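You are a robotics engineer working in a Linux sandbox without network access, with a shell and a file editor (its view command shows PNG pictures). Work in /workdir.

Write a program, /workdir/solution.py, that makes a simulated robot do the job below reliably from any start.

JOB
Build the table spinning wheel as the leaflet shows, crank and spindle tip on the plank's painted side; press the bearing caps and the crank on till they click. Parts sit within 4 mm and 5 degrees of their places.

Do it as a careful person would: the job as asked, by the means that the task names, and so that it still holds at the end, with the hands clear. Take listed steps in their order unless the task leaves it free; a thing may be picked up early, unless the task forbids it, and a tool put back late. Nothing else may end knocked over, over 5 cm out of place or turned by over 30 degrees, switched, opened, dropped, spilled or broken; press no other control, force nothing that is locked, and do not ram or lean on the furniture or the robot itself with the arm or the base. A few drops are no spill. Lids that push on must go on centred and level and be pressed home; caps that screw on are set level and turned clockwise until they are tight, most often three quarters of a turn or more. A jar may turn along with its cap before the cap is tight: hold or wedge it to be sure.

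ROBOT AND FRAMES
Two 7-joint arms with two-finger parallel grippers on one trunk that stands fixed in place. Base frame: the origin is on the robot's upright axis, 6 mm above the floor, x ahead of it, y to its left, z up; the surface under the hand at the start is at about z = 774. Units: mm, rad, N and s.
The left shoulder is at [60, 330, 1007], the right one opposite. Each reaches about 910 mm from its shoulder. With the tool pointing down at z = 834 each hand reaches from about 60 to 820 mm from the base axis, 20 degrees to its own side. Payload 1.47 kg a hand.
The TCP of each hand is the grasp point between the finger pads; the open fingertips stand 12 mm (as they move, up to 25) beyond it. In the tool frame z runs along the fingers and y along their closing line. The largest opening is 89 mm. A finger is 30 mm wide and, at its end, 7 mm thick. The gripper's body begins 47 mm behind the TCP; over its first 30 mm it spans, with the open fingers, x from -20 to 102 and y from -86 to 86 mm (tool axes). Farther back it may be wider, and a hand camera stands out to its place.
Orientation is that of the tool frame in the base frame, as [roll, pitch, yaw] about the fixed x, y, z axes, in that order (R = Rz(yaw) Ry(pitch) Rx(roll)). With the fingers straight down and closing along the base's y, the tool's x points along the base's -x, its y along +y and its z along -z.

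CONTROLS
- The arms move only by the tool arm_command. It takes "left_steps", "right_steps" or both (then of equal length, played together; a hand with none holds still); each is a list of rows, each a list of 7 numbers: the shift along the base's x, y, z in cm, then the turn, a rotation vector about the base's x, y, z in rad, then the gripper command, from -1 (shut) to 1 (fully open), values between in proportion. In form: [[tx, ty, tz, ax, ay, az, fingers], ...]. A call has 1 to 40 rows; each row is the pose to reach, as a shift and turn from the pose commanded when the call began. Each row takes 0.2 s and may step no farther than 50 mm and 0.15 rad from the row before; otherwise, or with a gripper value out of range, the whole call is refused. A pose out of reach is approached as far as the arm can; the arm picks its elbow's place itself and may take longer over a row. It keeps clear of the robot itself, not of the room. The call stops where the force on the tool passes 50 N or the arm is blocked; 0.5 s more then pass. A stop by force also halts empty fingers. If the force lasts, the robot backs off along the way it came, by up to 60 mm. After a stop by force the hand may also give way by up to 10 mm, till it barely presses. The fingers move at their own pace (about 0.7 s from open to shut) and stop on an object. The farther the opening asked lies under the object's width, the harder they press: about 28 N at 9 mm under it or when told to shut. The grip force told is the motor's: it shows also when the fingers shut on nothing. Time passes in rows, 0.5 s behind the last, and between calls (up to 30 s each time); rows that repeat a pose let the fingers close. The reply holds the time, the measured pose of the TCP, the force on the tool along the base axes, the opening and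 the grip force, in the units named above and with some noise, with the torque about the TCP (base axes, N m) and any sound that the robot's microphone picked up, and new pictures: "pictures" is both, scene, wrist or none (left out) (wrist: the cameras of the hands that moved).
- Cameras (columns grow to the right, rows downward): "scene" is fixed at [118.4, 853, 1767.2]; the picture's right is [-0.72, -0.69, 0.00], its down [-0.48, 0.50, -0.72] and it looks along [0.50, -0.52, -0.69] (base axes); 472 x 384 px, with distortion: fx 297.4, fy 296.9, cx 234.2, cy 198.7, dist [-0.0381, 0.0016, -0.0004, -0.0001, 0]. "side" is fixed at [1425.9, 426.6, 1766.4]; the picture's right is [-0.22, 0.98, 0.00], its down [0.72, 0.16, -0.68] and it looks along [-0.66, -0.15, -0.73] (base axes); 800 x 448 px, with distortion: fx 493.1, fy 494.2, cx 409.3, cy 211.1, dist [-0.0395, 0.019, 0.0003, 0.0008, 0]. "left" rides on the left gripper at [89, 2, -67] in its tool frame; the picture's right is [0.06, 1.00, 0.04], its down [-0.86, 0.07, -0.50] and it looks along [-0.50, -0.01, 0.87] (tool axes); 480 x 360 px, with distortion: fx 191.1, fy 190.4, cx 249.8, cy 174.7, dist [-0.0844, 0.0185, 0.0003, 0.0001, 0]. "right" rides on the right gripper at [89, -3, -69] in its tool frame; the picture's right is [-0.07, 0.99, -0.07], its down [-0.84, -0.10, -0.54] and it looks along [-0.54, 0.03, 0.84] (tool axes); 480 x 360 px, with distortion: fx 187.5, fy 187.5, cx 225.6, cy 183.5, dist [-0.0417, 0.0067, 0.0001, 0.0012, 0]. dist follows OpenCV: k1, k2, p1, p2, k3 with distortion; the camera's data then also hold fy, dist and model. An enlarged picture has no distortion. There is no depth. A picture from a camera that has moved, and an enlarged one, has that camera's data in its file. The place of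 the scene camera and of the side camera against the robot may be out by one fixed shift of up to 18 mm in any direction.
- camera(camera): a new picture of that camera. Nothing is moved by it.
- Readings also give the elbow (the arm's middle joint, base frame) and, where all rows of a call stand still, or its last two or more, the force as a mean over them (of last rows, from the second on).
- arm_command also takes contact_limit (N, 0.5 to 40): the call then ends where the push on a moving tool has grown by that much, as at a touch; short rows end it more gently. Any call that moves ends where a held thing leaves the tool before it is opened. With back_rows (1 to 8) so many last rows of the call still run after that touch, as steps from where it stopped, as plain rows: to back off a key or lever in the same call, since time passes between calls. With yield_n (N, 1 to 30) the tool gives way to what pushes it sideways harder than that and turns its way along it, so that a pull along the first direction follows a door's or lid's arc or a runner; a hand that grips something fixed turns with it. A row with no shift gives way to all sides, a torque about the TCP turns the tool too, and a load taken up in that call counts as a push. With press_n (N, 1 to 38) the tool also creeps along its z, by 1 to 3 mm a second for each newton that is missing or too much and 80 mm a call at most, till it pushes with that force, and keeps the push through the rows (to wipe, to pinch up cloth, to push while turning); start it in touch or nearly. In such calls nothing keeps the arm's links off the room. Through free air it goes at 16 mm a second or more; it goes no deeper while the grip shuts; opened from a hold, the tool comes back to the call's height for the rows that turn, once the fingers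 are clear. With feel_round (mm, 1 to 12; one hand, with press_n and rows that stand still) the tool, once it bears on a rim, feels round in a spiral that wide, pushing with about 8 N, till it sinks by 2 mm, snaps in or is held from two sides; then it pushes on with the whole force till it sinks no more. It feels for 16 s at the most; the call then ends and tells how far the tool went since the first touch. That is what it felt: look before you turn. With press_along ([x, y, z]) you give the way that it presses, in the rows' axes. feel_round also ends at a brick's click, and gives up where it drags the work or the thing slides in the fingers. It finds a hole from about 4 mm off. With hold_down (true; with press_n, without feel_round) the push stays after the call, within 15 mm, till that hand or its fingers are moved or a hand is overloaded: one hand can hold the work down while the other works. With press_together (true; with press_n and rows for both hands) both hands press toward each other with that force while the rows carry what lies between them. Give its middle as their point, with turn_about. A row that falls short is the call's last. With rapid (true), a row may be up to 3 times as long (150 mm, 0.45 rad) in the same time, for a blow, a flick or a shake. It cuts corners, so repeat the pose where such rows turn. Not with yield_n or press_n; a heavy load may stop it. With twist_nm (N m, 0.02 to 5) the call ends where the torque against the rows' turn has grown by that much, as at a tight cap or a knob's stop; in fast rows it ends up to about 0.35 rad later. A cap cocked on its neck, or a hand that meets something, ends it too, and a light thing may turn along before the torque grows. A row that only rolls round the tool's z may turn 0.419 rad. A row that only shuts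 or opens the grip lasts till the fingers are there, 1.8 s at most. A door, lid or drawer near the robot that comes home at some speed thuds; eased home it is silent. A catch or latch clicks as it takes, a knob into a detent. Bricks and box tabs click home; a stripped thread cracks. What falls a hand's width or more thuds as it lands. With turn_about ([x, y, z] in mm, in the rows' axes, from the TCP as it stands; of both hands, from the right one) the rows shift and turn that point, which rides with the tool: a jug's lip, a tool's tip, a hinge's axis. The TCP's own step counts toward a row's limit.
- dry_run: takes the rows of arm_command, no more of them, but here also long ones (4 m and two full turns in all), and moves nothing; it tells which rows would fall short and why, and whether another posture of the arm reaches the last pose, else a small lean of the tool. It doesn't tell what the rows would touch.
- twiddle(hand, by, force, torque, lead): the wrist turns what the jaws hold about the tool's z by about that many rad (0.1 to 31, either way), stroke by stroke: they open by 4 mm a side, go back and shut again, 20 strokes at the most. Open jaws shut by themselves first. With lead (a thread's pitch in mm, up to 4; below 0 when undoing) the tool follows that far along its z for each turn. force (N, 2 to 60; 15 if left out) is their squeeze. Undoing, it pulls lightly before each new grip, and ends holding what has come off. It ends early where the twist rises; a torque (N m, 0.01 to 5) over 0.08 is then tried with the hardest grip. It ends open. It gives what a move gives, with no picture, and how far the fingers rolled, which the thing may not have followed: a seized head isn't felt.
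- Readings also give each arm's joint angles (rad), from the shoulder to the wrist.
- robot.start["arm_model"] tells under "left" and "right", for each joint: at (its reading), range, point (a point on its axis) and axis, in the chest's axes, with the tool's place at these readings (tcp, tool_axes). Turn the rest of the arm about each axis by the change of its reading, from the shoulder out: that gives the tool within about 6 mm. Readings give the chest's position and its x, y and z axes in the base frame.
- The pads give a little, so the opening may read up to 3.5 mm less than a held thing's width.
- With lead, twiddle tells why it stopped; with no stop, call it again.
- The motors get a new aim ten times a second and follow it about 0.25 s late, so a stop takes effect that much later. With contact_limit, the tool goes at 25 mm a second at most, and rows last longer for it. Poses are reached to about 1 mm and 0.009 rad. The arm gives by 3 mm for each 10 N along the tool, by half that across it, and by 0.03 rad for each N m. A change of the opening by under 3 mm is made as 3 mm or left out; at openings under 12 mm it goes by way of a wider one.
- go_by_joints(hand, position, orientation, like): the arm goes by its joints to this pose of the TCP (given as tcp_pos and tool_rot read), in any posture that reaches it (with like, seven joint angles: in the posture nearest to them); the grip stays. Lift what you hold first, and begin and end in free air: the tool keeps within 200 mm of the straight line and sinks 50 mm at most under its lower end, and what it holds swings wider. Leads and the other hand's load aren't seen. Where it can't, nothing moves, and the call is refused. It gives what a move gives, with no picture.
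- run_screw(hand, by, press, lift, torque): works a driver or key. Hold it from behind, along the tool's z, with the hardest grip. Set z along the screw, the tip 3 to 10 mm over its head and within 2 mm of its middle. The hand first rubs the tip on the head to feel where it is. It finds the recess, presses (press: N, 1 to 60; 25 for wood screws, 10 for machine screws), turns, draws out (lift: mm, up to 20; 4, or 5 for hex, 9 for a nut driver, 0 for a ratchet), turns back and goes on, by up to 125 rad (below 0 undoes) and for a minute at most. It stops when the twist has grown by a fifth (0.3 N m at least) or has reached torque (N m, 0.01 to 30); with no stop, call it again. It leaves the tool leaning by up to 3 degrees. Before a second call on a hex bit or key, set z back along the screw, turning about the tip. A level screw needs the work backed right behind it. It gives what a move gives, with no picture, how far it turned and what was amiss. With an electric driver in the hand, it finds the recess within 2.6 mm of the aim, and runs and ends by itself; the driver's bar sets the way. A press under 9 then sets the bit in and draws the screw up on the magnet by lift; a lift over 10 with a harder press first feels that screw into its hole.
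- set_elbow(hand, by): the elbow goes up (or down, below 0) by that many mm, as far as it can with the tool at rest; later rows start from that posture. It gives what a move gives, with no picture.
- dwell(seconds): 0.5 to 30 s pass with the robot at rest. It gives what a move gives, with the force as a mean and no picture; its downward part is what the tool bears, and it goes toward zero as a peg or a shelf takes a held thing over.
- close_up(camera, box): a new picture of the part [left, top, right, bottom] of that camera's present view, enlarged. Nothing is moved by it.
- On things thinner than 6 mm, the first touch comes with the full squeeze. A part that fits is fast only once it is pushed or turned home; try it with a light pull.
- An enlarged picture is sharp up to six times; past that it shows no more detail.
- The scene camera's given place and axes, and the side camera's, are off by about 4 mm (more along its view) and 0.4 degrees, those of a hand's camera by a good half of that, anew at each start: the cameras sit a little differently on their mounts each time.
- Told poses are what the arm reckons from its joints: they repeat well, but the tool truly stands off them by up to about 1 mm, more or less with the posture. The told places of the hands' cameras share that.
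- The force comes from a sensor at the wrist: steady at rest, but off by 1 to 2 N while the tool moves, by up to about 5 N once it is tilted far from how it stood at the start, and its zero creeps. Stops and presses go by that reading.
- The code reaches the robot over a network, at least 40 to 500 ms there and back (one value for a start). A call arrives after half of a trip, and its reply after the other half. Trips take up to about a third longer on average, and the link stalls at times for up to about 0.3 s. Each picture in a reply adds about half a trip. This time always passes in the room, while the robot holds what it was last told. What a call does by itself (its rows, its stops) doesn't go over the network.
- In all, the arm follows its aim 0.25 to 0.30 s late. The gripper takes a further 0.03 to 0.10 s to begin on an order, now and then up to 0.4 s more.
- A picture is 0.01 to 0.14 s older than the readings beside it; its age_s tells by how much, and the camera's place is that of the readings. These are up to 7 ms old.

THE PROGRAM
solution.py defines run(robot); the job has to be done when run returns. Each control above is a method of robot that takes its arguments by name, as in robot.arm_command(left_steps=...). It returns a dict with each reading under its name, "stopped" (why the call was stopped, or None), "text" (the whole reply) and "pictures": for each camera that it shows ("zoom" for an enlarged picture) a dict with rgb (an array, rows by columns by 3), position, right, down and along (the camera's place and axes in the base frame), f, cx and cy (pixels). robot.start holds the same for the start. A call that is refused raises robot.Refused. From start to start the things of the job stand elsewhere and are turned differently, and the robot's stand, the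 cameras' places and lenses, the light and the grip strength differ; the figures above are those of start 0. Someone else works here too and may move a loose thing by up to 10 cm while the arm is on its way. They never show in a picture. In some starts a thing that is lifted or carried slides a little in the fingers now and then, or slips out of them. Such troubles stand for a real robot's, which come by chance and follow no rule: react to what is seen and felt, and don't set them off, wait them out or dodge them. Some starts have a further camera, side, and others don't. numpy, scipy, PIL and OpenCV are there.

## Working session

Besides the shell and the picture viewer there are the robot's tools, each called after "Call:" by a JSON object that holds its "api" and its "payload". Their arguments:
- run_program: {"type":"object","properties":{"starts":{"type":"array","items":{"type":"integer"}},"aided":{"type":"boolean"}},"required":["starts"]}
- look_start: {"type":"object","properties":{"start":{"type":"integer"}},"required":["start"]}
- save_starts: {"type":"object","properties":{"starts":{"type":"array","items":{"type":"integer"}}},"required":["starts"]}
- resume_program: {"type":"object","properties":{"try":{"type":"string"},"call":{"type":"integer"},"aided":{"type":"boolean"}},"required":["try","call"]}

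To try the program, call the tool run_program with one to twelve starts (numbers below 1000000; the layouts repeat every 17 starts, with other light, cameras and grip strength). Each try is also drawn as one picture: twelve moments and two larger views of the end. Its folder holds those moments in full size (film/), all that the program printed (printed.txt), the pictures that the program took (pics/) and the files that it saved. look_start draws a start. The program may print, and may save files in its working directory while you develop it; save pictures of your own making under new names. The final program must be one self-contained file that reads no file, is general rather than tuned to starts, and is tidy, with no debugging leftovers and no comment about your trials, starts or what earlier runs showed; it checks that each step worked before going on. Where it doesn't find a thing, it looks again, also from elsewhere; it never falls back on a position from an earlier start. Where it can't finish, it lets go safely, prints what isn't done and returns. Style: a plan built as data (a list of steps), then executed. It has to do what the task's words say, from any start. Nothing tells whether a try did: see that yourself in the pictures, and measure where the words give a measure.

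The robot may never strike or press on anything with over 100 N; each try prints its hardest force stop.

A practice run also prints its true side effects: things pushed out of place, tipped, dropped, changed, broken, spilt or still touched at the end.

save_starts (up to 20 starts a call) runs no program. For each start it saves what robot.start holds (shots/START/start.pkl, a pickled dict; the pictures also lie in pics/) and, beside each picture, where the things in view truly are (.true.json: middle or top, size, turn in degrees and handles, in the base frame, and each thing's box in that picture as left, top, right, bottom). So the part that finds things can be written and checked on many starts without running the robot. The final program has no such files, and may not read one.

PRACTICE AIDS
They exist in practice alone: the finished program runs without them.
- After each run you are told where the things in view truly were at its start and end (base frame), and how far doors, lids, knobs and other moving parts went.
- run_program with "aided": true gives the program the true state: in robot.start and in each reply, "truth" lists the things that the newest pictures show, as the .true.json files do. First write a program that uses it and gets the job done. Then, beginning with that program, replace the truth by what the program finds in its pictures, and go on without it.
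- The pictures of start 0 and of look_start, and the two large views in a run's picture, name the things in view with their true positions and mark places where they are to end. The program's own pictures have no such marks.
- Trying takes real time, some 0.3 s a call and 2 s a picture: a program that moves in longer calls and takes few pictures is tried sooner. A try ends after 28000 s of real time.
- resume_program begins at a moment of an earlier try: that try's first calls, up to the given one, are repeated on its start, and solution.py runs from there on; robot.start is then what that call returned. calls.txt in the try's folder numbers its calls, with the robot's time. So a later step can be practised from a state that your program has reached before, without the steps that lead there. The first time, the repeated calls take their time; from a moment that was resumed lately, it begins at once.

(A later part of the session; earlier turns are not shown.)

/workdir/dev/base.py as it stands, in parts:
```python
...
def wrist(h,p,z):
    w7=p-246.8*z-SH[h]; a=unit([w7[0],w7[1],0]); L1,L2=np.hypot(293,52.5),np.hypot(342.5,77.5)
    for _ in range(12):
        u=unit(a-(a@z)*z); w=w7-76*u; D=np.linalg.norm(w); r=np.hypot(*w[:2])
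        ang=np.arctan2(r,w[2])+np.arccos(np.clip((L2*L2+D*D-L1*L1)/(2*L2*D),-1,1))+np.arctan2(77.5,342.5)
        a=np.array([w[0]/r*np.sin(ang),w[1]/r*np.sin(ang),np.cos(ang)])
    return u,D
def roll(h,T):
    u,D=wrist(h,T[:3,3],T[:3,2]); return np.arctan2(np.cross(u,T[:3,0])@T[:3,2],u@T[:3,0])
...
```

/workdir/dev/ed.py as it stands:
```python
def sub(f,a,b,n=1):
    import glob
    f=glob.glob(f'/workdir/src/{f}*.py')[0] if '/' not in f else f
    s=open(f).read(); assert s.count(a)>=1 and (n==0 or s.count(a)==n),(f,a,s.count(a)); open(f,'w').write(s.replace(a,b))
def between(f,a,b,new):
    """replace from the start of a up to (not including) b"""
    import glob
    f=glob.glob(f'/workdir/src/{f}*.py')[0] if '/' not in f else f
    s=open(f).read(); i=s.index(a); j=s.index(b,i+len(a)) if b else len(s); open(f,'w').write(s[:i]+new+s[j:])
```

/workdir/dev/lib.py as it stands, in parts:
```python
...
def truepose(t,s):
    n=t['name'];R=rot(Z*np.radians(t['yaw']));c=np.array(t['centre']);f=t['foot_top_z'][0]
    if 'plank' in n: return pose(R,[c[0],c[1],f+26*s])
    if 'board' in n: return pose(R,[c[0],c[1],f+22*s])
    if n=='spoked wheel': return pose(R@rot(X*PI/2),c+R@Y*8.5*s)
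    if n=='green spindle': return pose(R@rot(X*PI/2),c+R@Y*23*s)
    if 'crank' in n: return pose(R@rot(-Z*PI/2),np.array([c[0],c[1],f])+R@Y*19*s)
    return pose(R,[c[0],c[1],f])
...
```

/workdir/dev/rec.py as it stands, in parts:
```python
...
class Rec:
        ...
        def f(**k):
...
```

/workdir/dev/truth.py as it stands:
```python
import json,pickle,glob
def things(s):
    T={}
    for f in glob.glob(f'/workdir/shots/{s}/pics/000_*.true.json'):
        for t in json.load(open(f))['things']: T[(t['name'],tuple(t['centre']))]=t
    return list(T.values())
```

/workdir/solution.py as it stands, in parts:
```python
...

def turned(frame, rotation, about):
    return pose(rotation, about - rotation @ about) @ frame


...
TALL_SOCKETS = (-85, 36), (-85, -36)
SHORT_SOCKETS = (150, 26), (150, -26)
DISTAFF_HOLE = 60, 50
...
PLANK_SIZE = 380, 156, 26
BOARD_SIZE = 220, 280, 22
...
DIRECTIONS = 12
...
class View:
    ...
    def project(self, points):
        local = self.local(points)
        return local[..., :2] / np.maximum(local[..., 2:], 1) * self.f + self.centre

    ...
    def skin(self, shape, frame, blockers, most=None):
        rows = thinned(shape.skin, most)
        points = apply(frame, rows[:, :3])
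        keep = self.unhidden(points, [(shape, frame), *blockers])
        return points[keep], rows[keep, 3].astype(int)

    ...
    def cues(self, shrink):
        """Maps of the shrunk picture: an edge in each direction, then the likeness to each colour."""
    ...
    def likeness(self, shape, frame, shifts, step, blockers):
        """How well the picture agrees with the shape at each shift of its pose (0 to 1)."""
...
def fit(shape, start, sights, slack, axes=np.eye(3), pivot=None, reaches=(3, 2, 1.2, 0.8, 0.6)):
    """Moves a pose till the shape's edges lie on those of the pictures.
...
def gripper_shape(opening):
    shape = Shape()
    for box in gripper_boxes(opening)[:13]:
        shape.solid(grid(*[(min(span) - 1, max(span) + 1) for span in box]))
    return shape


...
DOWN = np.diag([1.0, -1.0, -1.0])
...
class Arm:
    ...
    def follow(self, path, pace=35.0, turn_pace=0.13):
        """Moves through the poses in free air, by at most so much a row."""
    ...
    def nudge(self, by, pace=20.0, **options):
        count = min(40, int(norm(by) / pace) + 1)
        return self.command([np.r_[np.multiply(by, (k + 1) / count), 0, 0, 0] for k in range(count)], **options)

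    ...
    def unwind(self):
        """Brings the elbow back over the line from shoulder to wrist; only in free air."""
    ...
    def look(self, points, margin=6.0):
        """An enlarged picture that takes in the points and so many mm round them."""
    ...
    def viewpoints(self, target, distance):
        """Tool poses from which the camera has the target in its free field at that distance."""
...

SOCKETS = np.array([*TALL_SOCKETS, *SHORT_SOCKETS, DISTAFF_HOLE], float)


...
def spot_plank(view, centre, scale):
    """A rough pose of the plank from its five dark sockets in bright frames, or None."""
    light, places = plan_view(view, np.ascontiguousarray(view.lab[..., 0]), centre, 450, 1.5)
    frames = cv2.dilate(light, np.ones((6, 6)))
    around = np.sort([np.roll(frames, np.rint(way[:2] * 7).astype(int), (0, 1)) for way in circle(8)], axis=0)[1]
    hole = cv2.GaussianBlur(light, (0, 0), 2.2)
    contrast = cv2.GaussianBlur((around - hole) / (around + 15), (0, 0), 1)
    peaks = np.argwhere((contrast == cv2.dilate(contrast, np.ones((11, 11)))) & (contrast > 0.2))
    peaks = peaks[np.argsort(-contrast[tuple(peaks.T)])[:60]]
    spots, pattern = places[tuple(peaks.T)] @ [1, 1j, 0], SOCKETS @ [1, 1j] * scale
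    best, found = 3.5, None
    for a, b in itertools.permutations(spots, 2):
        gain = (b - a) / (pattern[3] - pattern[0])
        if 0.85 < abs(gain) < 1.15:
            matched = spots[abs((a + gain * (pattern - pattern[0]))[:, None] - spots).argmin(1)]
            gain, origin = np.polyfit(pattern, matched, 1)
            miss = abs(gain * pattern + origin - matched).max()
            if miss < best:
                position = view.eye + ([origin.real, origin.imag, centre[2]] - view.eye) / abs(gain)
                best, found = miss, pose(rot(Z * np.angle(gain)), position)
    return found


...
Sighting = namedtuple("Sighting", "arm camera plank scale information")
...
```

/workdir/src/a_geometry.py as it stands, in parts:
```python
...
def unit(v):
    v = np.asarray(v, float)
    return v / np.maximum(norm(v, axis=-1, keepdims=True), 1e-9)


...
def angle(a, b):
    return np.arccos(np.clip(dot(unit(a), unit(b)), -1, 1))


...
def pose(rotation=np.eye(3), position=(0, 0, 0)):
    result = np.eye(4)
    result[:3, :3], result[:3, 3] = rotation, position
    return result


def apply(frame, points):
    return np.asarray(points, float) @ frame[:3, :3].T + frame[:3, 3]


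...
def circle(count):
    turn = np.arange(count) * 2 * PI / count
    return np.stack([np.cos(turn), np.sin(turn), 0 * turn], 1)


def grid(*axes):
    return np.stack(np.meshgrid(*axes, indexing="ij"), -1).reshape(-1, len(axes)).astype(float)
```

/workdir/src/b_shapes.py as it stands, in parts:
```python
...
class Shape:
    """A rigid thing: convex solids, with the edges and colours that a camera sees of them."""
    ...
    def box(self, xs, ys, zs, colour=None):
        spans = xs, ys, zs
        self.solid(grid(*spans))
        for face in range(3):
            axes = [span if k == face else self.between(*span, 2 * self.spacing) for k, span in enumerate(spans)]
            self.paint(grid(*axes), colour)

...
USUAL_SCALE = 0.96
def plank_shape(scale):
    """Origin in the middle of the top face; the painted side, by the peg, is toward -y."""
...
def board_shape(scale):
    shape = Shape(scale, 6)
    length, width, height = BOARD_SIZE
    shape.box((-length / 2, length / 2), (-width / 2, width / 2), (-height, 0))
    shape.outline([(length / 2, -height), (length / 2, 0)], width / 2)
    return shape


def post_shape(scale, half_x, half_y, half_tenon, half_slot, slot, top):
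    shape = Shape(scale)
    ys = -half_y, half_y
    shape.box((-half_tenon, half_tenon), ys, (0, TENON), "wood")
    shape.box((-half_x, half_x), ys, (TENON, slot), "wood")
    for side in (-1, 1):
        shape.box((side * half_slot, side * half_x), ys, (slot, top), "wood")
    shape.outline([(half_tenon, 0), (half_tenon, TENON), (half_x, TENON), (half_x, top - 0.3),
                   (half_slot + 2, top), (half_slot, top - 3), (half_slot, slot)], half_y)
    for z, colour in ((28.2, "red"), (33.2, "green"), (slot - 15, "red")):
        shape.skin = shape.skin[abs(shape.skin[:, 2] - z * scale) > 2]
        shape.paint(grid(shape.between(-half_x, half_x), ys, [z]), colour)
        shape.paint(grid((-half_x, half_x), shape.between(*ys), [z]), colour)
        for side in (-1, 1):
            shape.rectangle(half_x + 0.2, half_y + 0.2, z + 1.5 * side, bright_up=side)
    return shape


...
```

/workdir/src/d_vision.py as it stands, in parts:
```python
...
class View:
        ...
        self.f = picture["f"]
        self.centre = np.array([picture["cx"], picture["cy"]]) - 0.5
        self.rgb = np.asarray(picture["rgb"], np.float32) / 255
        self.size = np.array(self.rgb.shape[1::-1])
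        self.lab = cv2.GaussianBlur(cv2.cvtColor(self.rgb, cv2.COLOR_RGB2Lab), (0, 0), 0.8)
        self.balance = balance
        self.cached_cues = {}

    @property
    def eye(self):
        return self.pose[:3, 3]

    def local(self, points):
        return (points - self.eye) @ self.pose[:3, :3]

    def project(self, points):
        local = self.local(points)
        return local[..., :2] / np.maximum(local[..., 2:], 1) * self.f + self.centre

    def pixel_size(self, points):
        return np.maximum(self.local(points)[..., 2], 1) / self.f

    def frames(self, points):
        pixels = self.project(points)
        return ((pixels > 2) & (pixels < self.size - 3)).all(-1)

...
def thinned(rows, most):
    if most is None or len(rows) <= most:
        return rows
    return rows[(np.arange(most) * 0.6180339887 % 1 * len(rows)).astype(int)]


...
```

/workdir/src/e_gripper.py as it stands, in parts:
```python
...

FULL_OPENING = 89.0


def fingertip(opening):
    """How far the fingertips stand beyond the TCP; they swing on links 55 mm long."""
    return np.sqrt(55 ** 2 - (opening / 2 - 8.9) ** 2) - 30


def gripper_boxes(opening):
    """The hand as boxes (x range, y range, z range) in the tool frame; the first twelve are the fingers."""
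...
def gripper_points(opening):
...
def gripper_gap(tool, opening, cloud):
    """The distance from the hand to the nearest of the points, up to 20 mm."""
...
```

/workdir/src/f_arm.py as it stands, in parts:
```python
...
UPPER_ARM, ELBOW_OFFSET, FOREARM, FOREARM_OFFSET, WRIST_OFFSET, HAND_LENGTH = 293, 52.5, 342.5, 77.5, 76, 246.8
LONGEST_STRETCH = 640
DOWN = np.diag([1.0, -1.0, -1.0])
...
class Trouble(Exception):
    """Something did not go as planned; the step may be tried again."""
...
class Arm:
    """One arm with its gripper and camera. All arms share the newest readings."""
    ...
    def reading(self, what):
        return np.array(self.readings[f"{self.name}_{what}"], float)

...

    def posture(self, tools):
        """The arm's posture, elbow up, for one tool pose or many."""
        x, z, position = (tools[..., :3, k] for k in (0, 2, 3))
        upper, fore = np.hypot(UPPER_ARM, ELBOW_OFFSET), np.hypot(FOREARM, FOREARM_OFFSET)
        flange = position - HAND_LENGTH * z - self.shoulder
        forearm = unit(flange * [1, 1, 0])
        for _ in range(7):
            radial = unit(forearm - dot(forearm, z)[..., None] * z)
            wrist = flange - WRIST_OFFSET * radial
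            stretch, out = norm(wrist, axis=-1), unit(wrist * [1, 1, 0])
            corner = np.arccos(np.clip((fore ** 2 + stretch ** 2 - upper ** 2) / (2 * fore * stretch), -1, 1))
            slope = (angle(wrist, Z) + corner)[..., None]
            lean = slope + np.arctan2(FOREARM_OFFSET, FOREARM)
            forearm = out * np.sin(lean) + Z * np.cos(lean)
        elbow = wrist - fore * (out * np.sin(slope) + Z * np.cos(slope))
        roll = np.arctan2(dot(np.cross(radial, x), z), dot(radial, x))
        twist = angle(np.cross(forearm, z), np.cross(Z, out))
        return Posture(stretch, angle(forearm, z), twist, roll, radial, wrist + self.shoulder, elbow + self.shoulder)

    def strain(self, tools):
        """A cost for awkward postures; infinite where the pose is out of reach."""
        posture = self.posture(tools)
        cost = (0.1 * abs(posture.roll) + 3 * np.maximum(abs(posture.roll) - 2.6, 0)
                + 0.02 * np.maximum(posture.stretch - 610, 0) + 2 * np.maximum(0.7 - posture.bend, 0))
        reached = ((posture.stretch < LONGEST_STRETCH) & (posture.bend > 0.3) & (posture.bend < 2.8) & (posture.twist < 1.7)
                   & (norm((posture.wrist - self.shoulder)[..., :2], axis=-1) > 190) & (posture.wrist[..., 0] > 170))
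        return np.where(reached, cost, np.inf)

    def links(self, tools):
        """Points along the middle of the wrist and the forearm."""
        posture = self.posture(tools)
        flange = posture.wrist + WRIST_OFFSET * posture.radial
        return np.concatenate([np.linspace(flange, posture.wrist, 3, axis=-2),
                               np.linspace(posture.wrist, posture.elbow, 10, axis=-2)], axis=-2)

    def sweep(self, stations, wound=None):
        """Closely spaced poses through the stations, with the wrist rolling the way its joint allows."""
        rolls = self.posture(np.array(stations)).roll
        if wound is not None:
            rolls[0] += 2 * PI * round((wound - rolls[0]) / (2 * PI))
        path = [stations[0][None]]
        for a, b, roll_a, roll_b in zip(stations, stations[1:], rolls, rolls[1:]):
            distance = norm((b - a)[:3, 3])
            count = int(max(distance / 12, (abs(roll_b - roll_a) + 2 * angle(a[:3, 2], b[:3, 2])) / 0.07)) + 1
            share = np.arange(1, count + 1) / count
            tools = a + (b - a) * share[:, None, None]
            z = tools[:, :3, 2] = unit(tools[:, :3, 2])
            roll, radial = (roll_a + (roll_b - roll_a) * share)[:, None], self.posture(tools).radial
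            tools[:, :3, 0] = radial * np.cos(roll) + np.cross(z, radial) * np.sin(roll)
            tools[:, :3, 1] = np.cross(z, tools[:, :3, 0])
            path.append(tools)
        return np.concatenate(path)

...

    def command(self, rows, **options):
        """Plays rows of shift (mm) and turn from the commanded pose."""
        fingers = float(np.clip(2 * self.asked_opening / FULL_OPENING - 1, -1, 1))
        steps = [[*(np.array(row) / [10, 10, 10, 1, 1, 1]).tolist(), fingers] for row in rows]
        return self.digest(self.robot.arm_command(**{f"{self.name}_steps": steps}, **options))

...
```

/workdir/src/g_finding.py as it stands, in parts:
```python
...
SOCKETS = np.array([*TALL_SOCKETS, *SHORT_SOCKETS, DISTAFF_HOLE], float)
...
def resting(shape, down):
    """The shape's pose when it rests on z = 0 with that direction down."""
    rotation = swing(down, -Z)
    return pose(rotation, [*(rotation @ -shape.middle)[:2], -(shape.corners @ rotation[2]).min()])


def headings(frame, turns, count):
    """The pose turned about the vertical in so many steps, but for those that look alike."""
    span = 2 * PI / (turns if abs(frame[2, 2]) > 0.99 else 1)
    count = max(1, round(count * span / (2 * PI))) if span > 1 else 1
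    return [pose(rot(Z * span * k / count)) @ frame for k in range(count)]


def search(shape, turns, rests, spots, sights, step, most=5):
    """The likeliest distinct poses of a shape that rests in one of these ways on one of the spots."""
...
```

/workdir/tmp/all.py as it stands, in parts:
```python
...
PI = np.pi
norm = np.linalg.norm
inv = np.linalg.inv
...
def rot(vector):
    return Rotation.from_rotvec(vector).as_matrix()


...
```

```bash
cd /workdir && cat > src/h_bench.py <<'E'
# ---------------------------------------------------------------------------- the bench and the ways over it

TABLE_HEIGHT = 774.0
CELL, MAP_CORNER, MAP_CELLS = 4.0, np.array([-100, -1100]), (350, 550)
LINK_RADIUS = 56
LOW_CLUTTER, SIDE_CLUTTER, TALLEST_PART, BACK_CLUTTER = 80, 110, 220, 330
BACK_SLOPE = 1.8


@dataclass(eq=False)
class Thing:
    shape: Shape
    pose: np.ndarray
    kind: Kind = None

    @property
    def middle(self):
        return apply(self.pose, self.shape.middle)

    @property
    def corners(self):
        return apply(self.pose, self.shape.corners)

    @property
    def cloud(self):
        return apply(self.pose, self.shape.cloud)


@dataclass
class Load:
    part: Thing
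    offset: np.ndarray  # the part's pose in the tool frame
    width: float


def cells(points):
    index = np.clip(np.rint((points[..., :2] - MAP_CORNER) / CELL).astype(int), 0, np.subtract(MAP_CELLS, 1))
    return index[..., 0], index[..., 1]


def footprint(points):
    outline = cv2.convexHull(np.stack(cells(points)[::-1], 1).astype(np.int32))
    return cv2.fillConvexPoly(np.zeros(MAP_CELLS, np.uint8), outline, 1)


def carried(tools, points):
    """Where points of the tool frame are, for one tool pose or many."""
    return points @ np.swapaxes(tools[..., :3, :3], -1, -2) + tools[..., None, :3, 3]


class Bench:
    """All that is known to stand on the table."""

    def __init__(self):
        self.table, self.scale, self.surveyed = TABLE_HEIGHT, USUAL_SCALE, False
        self.plank, self.boards, self.cradles, self.holes, self.parts = None, [], [], [], []

    @property
    def supports(self):
        return [self.plank, *self.boards] if self.plank else []

    def levels(self):
        """A height map of the table, the plank and the boards."""
        levels = np.full(MAP_CELLS, self.table, np.float32)
        for support in self.supports:
            levels[footprint(support.corners) > 0] = support.pose[2, 3]
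        return levels

    def ground(self):
        """The levels, and round the work a bank that covers whatever else may stand there."""
        x = (MAP_CORNER[0] + CELL * np.indices(MAP_CELLS)[0]).astype(np.float32)
        if not self.surveyed:
            return self.table + np.clip(BACK_SLOPE * (x - 720), TALLEST_PART, BACK_CLUTTER)
        corners = np.vstack([support.corners for support in self.supports])
        work = footprint(np.vstack([corners, corners * [0, 1, 1]]))
        outside = cv2.distanceTransform(1 - work, cv2.DIST_L2, 5) * CELL
        back = min(board.corners[:, 0].max() for board in self.boards)
        bank = np.minimum(BACK_SLOPE * outside + 10 * (outside > 0),
                          np.clip(BACK_SLOPE * (x - back + 30), SIDE_CLUTTER, BACK_CLUTTER))
        return np.maximum(cv2.dilate(self.levels(), np.ones((3, 3))), self.table + bank).astype(np.float32)


class Obstacles:
    """The bench as it stands now, without one part, for planning moves."""

    def __init__(self, bench, without=None):
        self.bench, self.ground = bench, bench.ground()
        clouds = [thing.cloud for thing in bench.parts + bench.cradles if thing is not without]
        clouds += [support.cloud[support.shape.cloud[:, 2] > 1] for support in bench.supports]
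        self.cloud = np.vstack([np.zeros((0, 3)), *clouds])
        self.tops = {0: np.maximum(self.ground, bench.table + LOW_CLUTTER)}
        np.maximum.at(self.tops[0], cells(self.cloud), self.cloud[:, 2])

    def rise(self, points, margin):
        if margin not in self.tops:
            disc = cv2.getStructuringElement(cv2.MORPH_ELLIPSE, (2 * round(margin / CELL) + 1,) * 2)
            self.tops[margin] = cv2.dilate(self.tops[0], disc) + margin
        return (self.tops[margin][cells(points)] - points[..., 2]).max(-1, initial=0)

    def lifted(self, arm, tools, margin, body=None):
        """The poses, raised till the hand, its load and the forearm keep that margin over everything."""
        body = arm.body if body is None else body
        rise = np.maximum(self.rise(carried(tools, body), margin), self.rise(arm.links(tools), LINK_RADIUS))
        return shifted(tools, np.multiply.outer(rise, Z))

    def gap(self, tool, opening, out, cloud):
        """How near the hand comes to the points on its way out by that shift and then up."""
        points = apply(tool, gripper_points(opening))
        cloud = cloud[((cloud > points.min(0) - abs(out) - 20) & (cloud < points.max(0) + abs(out) + [20, 20, 999])).all(1)]
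        climb = np.arange(0, cloud[:, 2].max(initial=0) - points[:, 2].min() - out[2], 14)
        shifts = [*np.linspace(0 * out, out, int(norm(out) / 10) + 1), *(out + np.outer(climb[1:], Z))]
        least = np.inf
        for shift in shifts:
            least = min(least, gripper_gap(shifted(tool, shift), opening, cloud))
            if least < LEAST_GAP:
                break
        return least

    def route(self, arm, goal):
        """Poses that lead from over the hand's place to over the goal, or None."""
        ends = [self.lifted(arm, end, 8) for end in (arm.pose, goal)]
        for margin, radius in itertools.product((24, 12), (np.inf, 640, 560, 480)):
            outs = [(end[:3, 3] - arm.shoulder) * [1, 1, 0] for end in ends]
            drawn_in = [shifted(end, -unit(out) * max(norm(out) - radius, 0)) for end, out in zip(ends, outs)]
            path = self.lifted(arm, arm.sweep([ends[0], *drawn_in, ends[1]]), margin)
            z = path[:, 2, 3]
            z[:] = np.minimum(np.maximum.accumulate(z), np.maximum.accumulate(z[::-1])[::-1])
            if np.isfinite(arm.strain(path, leeway=1)).all():
                return [*path, ends[1]]
        return None


E
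cat > src/i_planner.py <<'E'
# ---------------------------------------------------------------------------- choosing grips

FINGER_PLAY = 5
STEEPEST_LEAN = 1.35
Holds = namedtuple("Holds", "tools openings costs")
Leg = namedtuple("Leg", "cost arm hold opening start end")


@lru_cache(None)
def all_holds(kind, scale):
    """Every pose of the tool on a part of this kind, with the opening to come with and a cost."""
    rows = []
    for grip in kind.grips:
        width = grip.width * scale
        for flip, turn, (depth, shallow), aside in itertools.product(
                (1, -1), np.arange(24) * PI / 12, ((19, 0), (12, 0.1), (6, 0.5)), (0, -8, 8)):
            y = grip.closing * flip
            z = rot(grip.closing * turn) @ np.roll(grip.closing, 1)
            rotation = np.column_stack([np.cross(y, z), y, z])
            tool = pose(rotation, grip.point * scale - rotation @ [aside, 0, fingertip(width) - depth])
            rows.append((tool, round(width + 2 * FINGER_PLAY), grip.cost + shallow + 0.05 * abs(aside)))
    return Holds(*map(np.array, zip(*rows)))


def way_out(tool):
    """The shift that frees the open fingers before they rise; none if they can rise at once."""
    return -40 * tool[:3, 2] * (abs(tool[2, 1]) > 0.12)


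class Station:
    """A pose of a part, and what it costs each arm to take it or leave it there with each hold.

    The costs are lower bounds till confirm has looked for collisions.
    """

    def __init__(self, obstacles, arms, part, frame, holds, entry=0 * Z):
        self.obstacles, self.arms, self.part, self.holds, self.entry = obstacles, arms, part, holds, entry
        self.frames = np.array([frame @ pose(rot(Z * 2 * PI * k / part.kind.turns)) for k in range(part.kind.turns)])
        self.tools = self.frames @ holds.tools[:, None]
        lean = angle(self.tools[..., :3, 2], -Z)
        fit_for_use = lean < STEEPEST_LEAN
        for opening in np.unique(holds.openings):
            chosen = fit_for_use & (holds.openings == opening)[:, None]
            corners = carried(self.tools[chosen], np.vstack([grid(*box) for box in gripper_boxes(opening)]))
            fit_for_use[chosen] = self.over_ground(corners)
        tools = self.tools[fit_for_use]
        lever = norm((tools[:, :3, 3] - apply(frame, part.shape.middle))[:, :2], axis=1)
        self.costs = np.full((len(arms), *lean.shape), np.inf)
        for costs, arm in zip(self.costs, arms):
            costs[fit_for_use] = arm.strain(tools) + 0.8 * lean[fit_for_use] ** 2 + abs(tools[:, 2, 1]) + 0.01 * lever
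        self.least = self.costs.min(2)
        self.confirmed = np.zeros(self.costs.shape, bool)

    def over_ground(self, points):
        return (points[..., 2] - self.obstacles.ground[cells(points)]).min(-1) > LEAST_GAP

    def surcharge(self, arm, hold, turn):
        obstacles, tool, opening = self.obstacles, self.tools[hold, turn], self.holds.openings[hold]
        own, out = apply(self.frames[turn], self.part.shape.cloud), way_out(tool)
        body = np.vstack([gripper_points(opening), apply(inv(tool), own)])
        if not self.over_ground(apply(tool, gripper_points(opening))) or obstacles.rise(arm.links(tool), LINK_RADIUS):
            return np.inf
        gap = min(obstacles.gap(tool, opening, shift, obstacles.cloud) for shift in np.unique([out, self.entry], axis=0))
        if gap < LEAST_GAP or obstacles.gap(tool, opening, out, own) < LEAST_GAP:
            return np.inf
        overhead = obstacles.lifted(arm, shifted(tool, self.entry), 16, body)
        return 3 / gap - 0.15 + max(arm.strain(overhead) - arm.strain(tool), 0)

    def confirm(self, hand, hold):
        """Whether the least cost of this hand and hold was final; it comes nearer to being so."""
        turn = self.costs[hand, hold].argmin()
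        if self.confirmed[hand, hold, turn]:
            return True
        self.confirmed[hand, hold, turn] = True
        self.costs[hand, hold, turn] += self.surcharge(self.arms[hand], hold, turn)
        self.least[hand, hold] = self.costs[hand, hold].min()
        return False

    def frame(self, hand, hold):
        return self.frames[self.costs[hand, hold].argmin()]


def leg_costs(start, end):
    return end.least + end.holds.costs + (start.least if start else 0)


def best_leg(start, end, limit=np.inf):
    """The cheapest way to carry a part between two stations, or to one if it is held already; or None."""
    while True:
        costs = leg_costs(start, end)
        hand, hold = np.unravel_index(costs.argmin(), costs.shape)
        if not costs[hand, hold] < limit:
            return None
        if end.confirm(hand, hold) and (not start or start.confirm(hand, hold)):
            return Leg(costs[hand, hold], end.arms[hand], end.holds.tools[hold], end.holds.openings[hold],
                       start and start.frame(hand, hold), end.frame(hand, hold))


def free_places(obstacles, part, downs):
    """Poses in which the part can be set down on a board or on the plank."""
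    bench = obstacles.bench
    holes = np.vstack([*bench.holes, apply(bench.plank.pose, np.pad(SOCKETS, ((0, 0), (0, 1))) * bench.scale)])
    taken = cKDTree(np.vstack([obstacles.cloud, *(holes + way * 8 for way in circle(8))])[:, :2])
    rests = [frame for down in downs for frame in headings(resting(part.shape, down), part.kind.turns, 12)]
    for support in bench.supports:
        half = support.shape.corners.max(0)[:2]
        for spot in grid(*[np.linspace(30 - size, size - 30, int(size / 35) + 1) for size in half], [0]):
            for frame in (shifted(rest, spot) for rest in rests):
                corners = apply(frame, thinned(part.shape.cloud, 80))
                if (abs(corners[:, :2]) < half - 6).all() and taken.query(apply(support.pose, corners)[:, :2])[0].min() > 20:
                    yield support.pose @ frame


def plan_carry(obstacles, arms, part, target, entry, holds, held):
    """The next leg of a part's way to the target, and whether it ends there.

    Where no single grip serves, the part is set down on the way and taken anew.
    """
    def station(frame, with_holds, *more):
        return Station(obstacles, [held] if held and with_holds is holds else arms, part, frame, with_holds, *more)

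    start = None if held else station(part.pose, holds)
    end = station(target, holds, entry)
    direct = best_leg(start, end)
    if direct and (held or direct.cost < 5):
        return direct, True
    fresh = all_holds(part.kind, part.shape.scale)
    end = station(target, fresh, entry) if held else end
    best, least = direct, direct.cost - 2 if direct else np.inf
    for downs in (part.kind.downs[:1], part.kind.downs[1:2]):
        stops = []
        for frame in thinned(np.array([*free_places(obstacles, part, downs)]), 4000 // (part.kind.turns + 9)):
            leave = station(frame, holds)
            take = station(frame, fresh) if held else leave
            stops.append((leg_costs(start, leave).min() + min(leg_costs(take, end).min(), 50), leave, take))
        for bound, leave, take in sorted(stops, key=lambda stop: stop[0]):
            first = bound < least - 0.4 and best_leg(start, leave, least)
            if first:
                second = best_leg(take, end, least - first.cost)
                cost = first.cost + (second.cost if second else 50)
                if cost < least:
                    best, least = first, cost
        if best:
            return best, best is direct
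    raise Trouble(f"no grip takes the {part.kind.name} to its place")


E
cat > tmp/e.py <<'E'
exec(open('dev/ed.py').read())
sub('e_',"FULL_OPENING = 89.0\n","FULL_OPENING = 89.0\nLEAST_GAP = 1.5\n")
between('f_','    def strain','    def links','''    def strain(self, tools, leeway=0):
        """A cost for awkward postures; infinite where the pose is out of reach."""
        posture = self.posture(tools)
        out = norm((posture.wrist - self.shoulder)[..., :2], axis=-1)
        cost = (0.1 * abs(posture.roll) + 3 * np.maximum(abs(posture.roll) - 2.6, 0)
                + 0.02 * np.maximum(posture.stretch - 600, 0) + 2 * np.maximum(0.7 - posture.bend, 0)
                + 0.005 * np.maximum(280 - out, 0))
        reached = ((posture.stretch < LONGEST_STRETCH + 5 * leeway) & (posture.twist < 1.6 + 0.3 * leeway)
                   & (posture.bend > 0.35 - 0.15 * leeway) & (posture.bend < 2.8)
                   & (out > 210 - 30 * leeway) & (posture.wrist[..., 0] > 180 - 20 * leeway))
        return np.where(reached, cost, np.inf)

''')
sub('f_','LONGEST_STRETCH = 640','LONGEST_STRETCH = 636')
between('f_','    def sweep','        path = [','''    def sweep(self, stations):
        """Closely spaced poses through four stations, with the wrist rolling the way its joint allows."""
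        rolls = self.posture(np.array(stations)).roll
        wound = -self.side * self.reading("joint angles")[6]
        rolls = np.r_[np.unwrap([wound, *rolls[:2]])[1:], np.unwrap(rolls[:1:-1])[::-1]]
''')
between('f_','    @property\n    def wound','    def command','')
sub('f_','    def posture(self','''    @property
    def body(self):
        """Points on the hand and on what it holds, in the tool frame."""
        hand = gripper_points(round(max(self.opening, self.asked_opening)))
        return np.vstack([hand, apply(self.load.offset, thinned(self.load.part.shape.cloud, 1500))]) if self.load else hand

    def posture(self''')
sub('b_','def post_shape','''def cradle_shape(scale, half_length, inner, outer, height):
    shape = Shape(scale)
    for side in (-1, 1):
        shape.box((-half_length, half_length), (side * inner, side * outer), (0, height))
    return shape


def post_shape''')
E
python3 tmp/e.py
cat >> dev/lib.py <<'E'
KINDS={'tall post':TALL_POST,'short post':SHORT_POST,'spoked wheel':WHEEL,'bearing cap':CAP,'red crank':CRANK,'green spindle':SPINDLE,'distaff':DISTAFF,'dressed wool cone':CONE,'blue yarn bobbin':BOBBIN}
def truebench(T):
    T=[t for t in T if 'foot_top_z' in t];P=[t for t in T if 'plank' in t['name']][0];s=(P['size'][0]+P['size'][1])/536
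    b=Bench();b.scale=s;b.table=P['foot_top_z'][0];b.plank=Thing(plank_shape(s),truepose(P,s));b.surveyed=True
    for t in T:
        if t['name'] in KINDS:
            k=KINDS[t['name']];p=Thing(k.shape(s),truepose(t,s),k);b.parts.append(p)
            base=pose(rot(Z*np.radians(t['yaw'])),[*p.pose[:2,3],b.table+22*s])
            if k.cradle: b.cradles.append(Thing(cradle_shape(s,*k.cradle),base))
            if k is SPINDLE: b.boards.append(Thing(board_shape(s),base@pose(np.eye(3),[-75*s,-72*s,0])))
            if k is WHEEL: b.boards.append(Thing(board_shape(s),base@pose(np.eye(3),[0,-68*s,0])))
            if k.stored[2,3]<0: b.holes.append(base[:3,3])
    return b
E
cat > dev/plantest.py <<'E'
exec(open('dev/lib.py').read())
from truth import things
class Fake: pass
for st in map(int,sys.argv[1:]):
    r=Fake();r.start=pickle.load(open(f'shots/{st}/start.pkl','rb'));R=dict(r.start);arms=[Arm(r,n,R) for n in('left','right')]
    b=truebench(things(st));done=[];o=[];t0=time.time()
    for step in PLAN:
        target=b.plank.pose@pose(step.seat[:3,:3],step.seat[:3,3]*b.scale);entry=-(b.plank.pose[:3,:3]@step.way)*[1,1,0]*(step.depth+12)
        p=[p for p in b.parts if p.kind is step.kind and p not in done][0];done.append(p);x=''.join(w[:3] for w in step.name.split())
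        for _ in range(4):
            try: leg,last=plan_carry(Obstacles(b,p),arms,p,target,entry,all_holds(p.kind,b.scale),None)
            except Trouble as e: x+=' FAIL';break
            x+=' %s%.1f(%d,%d)'%(leg.arm.name[0].upper(),leg.cost,*[round(np.degrees(angle((f@leg.hold)[:3,2],-Z))) for f in(leg.start,leg.end)]);p.pose=leg.end
            if last: break
        p.pose=target
        if 'FAIL' in x or leg.cost>1.8 or x.count('(')>1: o.append(x)
    print(st,'%.0fs'%(time.time()-t0),' | '.join(o))
E
python3 dev/plantest.py $(seq 0 16)
```

```text
0 2s cra L1.1(0,0) R2.7(15,75) | spi L2.3(15,0)
1 2s cra R1.5(0,0) L2.8(30,60)
2 2s reacap R2.9(0,0) | frocap R3.2(0,0) | cra L1.1(0,0) R3.1(45,45)
3 6s whe FAIL | frocap L0.6(0,0) L0.5(0,0) L0.5(0,0) L0.5(0,0) | cra R1.2(0,0) R0.9(0,0) R0.9(0,0) R0.9(0,0) | spi R2.2(0,0)
4 9s whe FAIL | reacap L0.7(0,0) L0.6(0,0) L0.6(0,0) L0.6(0,0) | frocap L0.6(0,0) L0.6(0,0) L0.6(0,0) L0.6(0,0) | cra R1.1(0,0) L2.8(30,60) | spi R1.9(15,15)
5 2s cra R1.0(0,0) L2.7(45,45)
6 3s reacap R3.5(45,45) | frocap R1.9(0,0) | cra L1.4(0,0) L1.0(0,0) R1.2(0,0) R1.2(0,0)
7 3s whe L2.6(30,0) | cra L2.8(45,45) | spi R2.2(15,0)
8 4s reacap R3.3(0,0) | frocap R1.7(15,15) R1.3(0,0) | cra L1.6(0,0) L1.0(0,0) L1.0(0,0) L1.0(0,0)
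9 3s frocap R2.0(0,0) | cra L1.0(0,0) L1.0(0,0) L1.0(0,0) L1.0(0,0)
10 6s whe FAIL | cra R1.3(0,0) R3.2(45,45) | spi R2.0(0,30)
11 4s frocap FAIL | cra L1.8(15,15) L1.0(0,0) L1.0(0,0) L1.0(0,0)
12 5s reacap R1.7(15,15) L2.0(0,0) | frocap R2.2(15,15) R1.8(0,0) | cra L1.8(15,15) L2.8(15,75) | spi L1.9(0,15)
13 5s whe FAIL | cra R3.0(15,75) | spi R2.1(0,15)
14 5s whe FAIL | cra R1.3(0,0) R0.9(0,0) R0.9(0,0) R0.9(0,0) | spi R2.7(0,0)
15 5s reacap R2.8(0,0) | frocap R1.2(0,0) L1.6(0,0) | cra L1.2(0,0) L1.1(0,0) L1.1(0,0) L1.1(0,0)
16 5s whe L3.2(15,15) | cra R3.3(15,75) | spi R3.2(15,33)
```

```bash
cd /workdir
cat > src/j_mover.py <<'E'
# ---------------------------------------------------------------------------- moving about

TOUCH = 5.0


class Mover:
    """Takes the hands from place to place over the bench."""

    def __init__(self, robot):
        readings = dict(robot.start)
        self.arms = [Arm(robot, name, readings) for name in ("left", "right")]
        self.bench = Bench()

    def other(self, arm):
        return self.arms[1 - self.arms.index(arm)]

    def nearest_arm(self, point):
        return min(self.arms, key=lambda arm: norm(point - arm.shoulder))

    def obstacles(self, arm):
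        return Obstacles(self.bench, arm.load and arm.load.part)

    def withdraw(self, arm):
        """Raises the hand slowly from among the things."""
        above = self.obstacles(arm).lifted(arm, arm.pose, 8)
        if above[2, 3] > arm.pose[2, 3] + 2:
            arm.follow([above], pace=14)

    def travel(self, arm, goal):
        """Goes over everything to the goal, the last stretch down by feel."""
        self.park(self.other(arm))
        self.cross(arm, goal)

    def cross(self, arm, goal):
        self.withdraw(arm)
        path = self.obstacles(arm).route(arm, goal)
        if path is None:
            raise Trouble(f"the {arm.name} hand has no free way")
        arm.follow(path)
        if path[-1][2, 3] > goal[2, 3] + 1:
            self.creep(arm, goal)

    def creep(self, arm, goal):
        if arm.nudge((goal - arm.pose)[:3, 3], contact_limit=TOUCH)["stopped"]:
            raise Trouble(f"the {arm.name} hand met something")

    def park(self, arm):
        rest = pose(rot(Z * 0.6 * arm.side) @ DOWN, arm.shoulder + [410, 310 * arm.side, 120])
        if norm((arm.pose - rest)[:3, 3]) > 30:
            self.cross(arm, rest)
            if abs(arm.reading("joint angles")[2]) > 0.8 and not arm.load:
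                arm.unwind()

    def go_to_see(self, arm, target, distance, preference):
        """Brings the arm's camera to the free viewpoint that costs least by preference(tools, eyes)."""
        obstacles = self.obstacles(arm)
        tools = [arm.viewpoints(target, distance * farther) for farther in (1, 1.25, 1.6)]
        costs = np.concatenate([np.full(len(ring), float(k)) for k, ring in enumerate(tools)])
        tools = np.concatenate(tools)
        costs += arm.strain(tools) + preference(tools, (tools @ arm.mount)[:, :3, 3])
        for tool in tools[np.argsort(costs)]:
            if obstacles.lifted(arm, tool, 24)[2, 3] == tool[2, 3] and obstacles.route(arm, tool):
                return self.travel(arm, tool)
        raise Trouble(f"the {arm.name} camera cannot get a view")


E
cat > src/k_scout.py <<'E'
# ---------------------------------------------------------------------------- looking round

CALIBRATION_VIEWS = (340, -2.1, 0), (330, -0.8, -0.6), (520, 0, 0), (330, 0.8, 0.3), (340, 2.1, -0.3)
PLANK_AREAS = (560, 30), (600, 150), (600, -120), (470, 0), (700, 0)
BOARD_AREAS = (640, 340), (640, 220), (640, 460), (520, 340), (740, 340)
SURE, LIKELY = 0.75, 0.36
STANDING = 8, 8, 0.3, 0.004, 0.004, 0.2
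LYING = 8, 8, 2, 0.08, 0.08, 0.2


def agreement(shape, result, sights):
    """How well a fitted shape's edges and colours agree with the pictures (0 to 1)."""
    likes = [np.zeros(1)]
    for view, blockers in sights:
        spots, colours = view.skin(shape, result.pose, blockers, 300)
        columns, rows = np.rint(view.project(spots) + 1).astype(int).T
        likes.append(view.cues(1.0)[DIRECTIONS + colours, rows, columns] / 255)
    colour = np.concatenate(likes).mean() if len(shape.skin) else 1
    return result.support * min(1, result.seen / 30) * (0.3 + 0.7 * colour)


class Scout(Mover):
    """Finds the things with the hand cameras and keeps the bench up to date."""

    def sight(self, arm, points, subject=None, margin=10.0):
        """An enlarged picture of the points, and what may hide the subject in it."""
        view = arm.look(points, margin)
        things = [thing for thing in self.bench.parts + self.bench.supports if thing is not subject]
        hands = [(gripper_shape(round(hand.opening)), hand.pose) for hand in self.arms]
        for hand in self.arms:
            if hand.load:
                hand.load.part.pose = hand.pose @ hand.load.offset
        return view, [(thing.shape, thing.pose) for thing in things] + hands

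    def look_down_on(self, arm, centre, distance, aside=0.0):
        way = Z + rot(Z * aside) @ unit((arm.shoulder - centre) * [1, 1, 0]) * (0.55 if aside else 0.15)
        self.go_to_see(arm, centre, distance, lambda tools, eyes: 5 * angle(eyes - centre, way)
                       + 0.4 * abs(arm.posture(tools).roll))

    def survey(self):
        self.calibrate()
        self.bench.boards = [self.find_board(arm) for arm in self.arms[::-1]]
        self.bench.surveyed = True

    def spot_plank(self, arm):
        for x, y in PLANK_AREAS:
            centre = np.array([x, y, self.bench.table + PLANK_SIZE[2]])
            self.look_down_on(arm, centre, 470)
            found = spot_plank(arm.look(centre, 300), centre, self.bench.scale)
            if found is not None:
                return found
        raise Trouble("the plank was not found")

    def sight_plank(self, arm, shape, rough):
        """Fits the plank's sockets in the arm's present view, from a pose that may be 20 mm off."""
        sockets = apply(rough, SOCKETS * shape.scale)
        views = [arm.look(group, 32) for group in (sockets[:2], sockets[2:])]
        shifts = grid(np.arange(-20, 21), np.arange(-20, 21), [0])
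        starts = [shifted(rough, unit(rough[:3, 3] - views[0].eye) * depth) for depth in range(-28, 29, 4)]
        scores = np.array([sum(view.likeness(shape, start, shifts, 1.5, []) for view in views) for start in starts])
        start, shift = np.unravel_index(scores.argmax(), scores.shape)
        hand = [(gripper_shape(round(arm.opening)), arm.pose)]
        result = fit(shape, shifted(starts[start], shifts[shift]), [(view, hand) for view in views],
                     (10, 10, 10, 0.02, 0.02, 0.05), pivot=0 * Z, reaches=(4, 3, 2, 1, 0.7, 0.7))
        if result.support > SURE:
            return Sighting(arm, views[0].told, inv(views[0].pose) @ result.pose, shape.scale, result.information)
        return None

    def calibrate(self):
        """Measures the plank, and on it how the cameras truly sit on the hands."""
        bench, sightings = self.bench, []
        for arm in self.arms:
            plank = self.spot_plank(arm)
            for distance, roll, lean in CALIBRATION_VIEWS:
                self.go_to_see(arm, plank[:3, 3], distance, lambda tools, eyes: 2 * abs(tools[:, 2, 0] + lean)
                               + 2 * abs(arm.posture(tools).roll - roll))
                seen = self.sight_plank(arm, plank_shape(bench.scale), plank)
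                if seen:
                    sightings.append(seen)
                    plank, bench.scale, seats, worst = calibrate(sightings, self.arms)
                    for hand in self.arms:
                        hand.correction = seats[hand]
            if sum(seen.arm is arm for seen in sightings) < 4 or worst > 8:
                raise Trouble("the views of the plank do not agree")
        bench.plank = Thing(plank_shape(bench.scale), plank)
        bench.table = plank[2, 3] - PLANK_SIZE[2] * bench.scale

    def find_board(self, arm):
        """Finds the parts board on the arm's side and the parts on it."""
        shape = board_shape(self.bench.scale)
        for x, y in BOARD_AREAS:
            centre = np.array([x, y * arm.side, self.bench.table + BOARD_SIZE[2] * shape.scale])
            self.look_down_on(arm, centre, 470)
            sights = [self.sight(arm, centre, margin=270)]
            spots = grid(np.arange(-150, 150, 5), np.arange(-200, 200, 5), [0]) + centre
            fits = [fit(shape, start, sights, (10, 10, 0.1, 1e-4, 1e-4, 0.1), reaches=(8, 6, 4, 2, 1.5))
                    for start in search(shape, 2, [pose()], spots, sights, 5)]
            best = max(fits, key=lambda result: result.support * min(1, result.seen / 120))
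            if best.support > 0.5:
                board = Thing(shape, best.pose)
                self.take_stock(arm, board)
                return board
        raise Trouble(f"no parts board was found on the {arm.name}")

    def take_stock(self, arm, board):
        bench, sights = self.bench, []
        for aside in (-1.1, 1.1):
            self.look_down_on(arm, board.pose[:3, 3], 400, aside * arm.side)
            sights.append(self.sight(arm, np.vstack([board.corners, board.middle + Z * 170])))
        spots = apply(board.pose, grid(*[np.arange(-size / 2, size / 2, 2.5) * bench.scale for size in BOARD_SIZE[:2]], [0]))
        arm.balance = white_balance(sights[0][0], spots)
        for view, _ in sights:
            view.balance = arm.balance
        for kind in sorted((step.kind for step in PLAN), key=lambda kind: -kind.shape(1).radius):
            if sum(part.kind is kind for part in bench.parts) == sum(step.kind is kind for step in PLAN):
                continue
            part = self.pick_out(kind, [scaled(kind.stored, bench.scale)], spots, sights)
            if part:
                foot = pose(rot(Z * np.arctan2(part.pose[1, 0], part.pose[0, 0])), [*part.pose[:2, 3], board.pose[2, 3]])
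                if kind.cradle:
                    bench.cradles.append(Thing(cradle_shape(bench.scale, *kind.cradle), foot))
                if kind.stored[2, 3] < 0:
                    bench.holes.append(foot[:3, 3])
                for _, blockers in sights:
                    blockers.append((part.shape, part.pose))

    def pick_out(self, kind, rests, spots, sights):
        """Adds the best match for a part of this kind to the bench, unless it is poor."""
        shape = kind.shape(self.bench.scale)
        for part in self.bench.parts:
            spots = spots[norm((spots - part.middle)[:, :2], axis=1) > 15]
        fits = [fit(shape, start, sights, (8, 8, 2, 0.01, 0.01, 0.2), reaches=(4, 3, 2, 1.2, 1))
                for start in search(shape, kind.turns, rests, spots, sights, 2.5)]
        scores = [agreement(shape, result, sights) for result in fits]
        if max(scores, default=0) < LIKELY:
            return None
        self.bench.parts.append(Thing(shape, fits[np.argmax(scores)].pose, kind))
        return self.bench.parts[-1]


E
cat > tmp/e.py <<'E'
exec(open('dev/ed.py').read())
sub('a_','def turned(','''def scaled(frame, scale):
    return pose(frame[:3, :3], frame[:3, 3] * scale)


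def turned(''')
sub('g_','SOCKETS = np.array([*TALL_SOCKETS, *SHORT_SOCKETS, DISTAFF_HOLE], float)\n','''SOCKETS = np.array([(x, y, 0.0) for x, y in (*TALL_SOCKETS, *SHORT_SOCKETS, DISTAFF_HOLE)])
BOARD_COLOUR = np.array([0.75, 0.63, 0.42])


def white_balance(view, board_points):
    """The gains that give the board its usual colour."""
    columns, rows = np.rint(view.project(board_points[view.frames(board_points)])).astype(int).T
    return BOARD_COLOUR / np.median(view.rgb[rows, columns], axis=0)
''')
sub('g_','SOCKETS @ [1, 1j]','SOCKETS @ [1, 1j, 0]')
sub('i_',"apply(bench.plank.pose, np.pad(SOCKETS, ((0, 0), (0, 1))) * bench.scale)","apply(bench.plank.pose, SOCKETS * bench.scale)")
E
python3 tmp/e.py
cat > dev/exp2.py <<'E'
def run(robot):
    w=Scout(robot)
    try: w.survey()
    finally:
        b=w.bench;NOTE.append(dict(s=b.scale,table=b.table,P=b.plank.pose,boards=[x.pose for x in b.boards],parts=[(p.kind.name,p.pose) for p in b.parts],fix={a.name:a.correction for a in w.arms}))
        print(len(b.parts),'parts',w.arms[0].readings['clock'])
E
cat > dev/build.sh <<'E'
#!/bin/sh
cd /workdir; cat src/*.py "$@" dev/rec.py > solution.py; python3 -m py_compile solution.py
E
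chmod +x dev/build.sh; dev/build.sh dev/exp2.py
```

```text
(no output)
```

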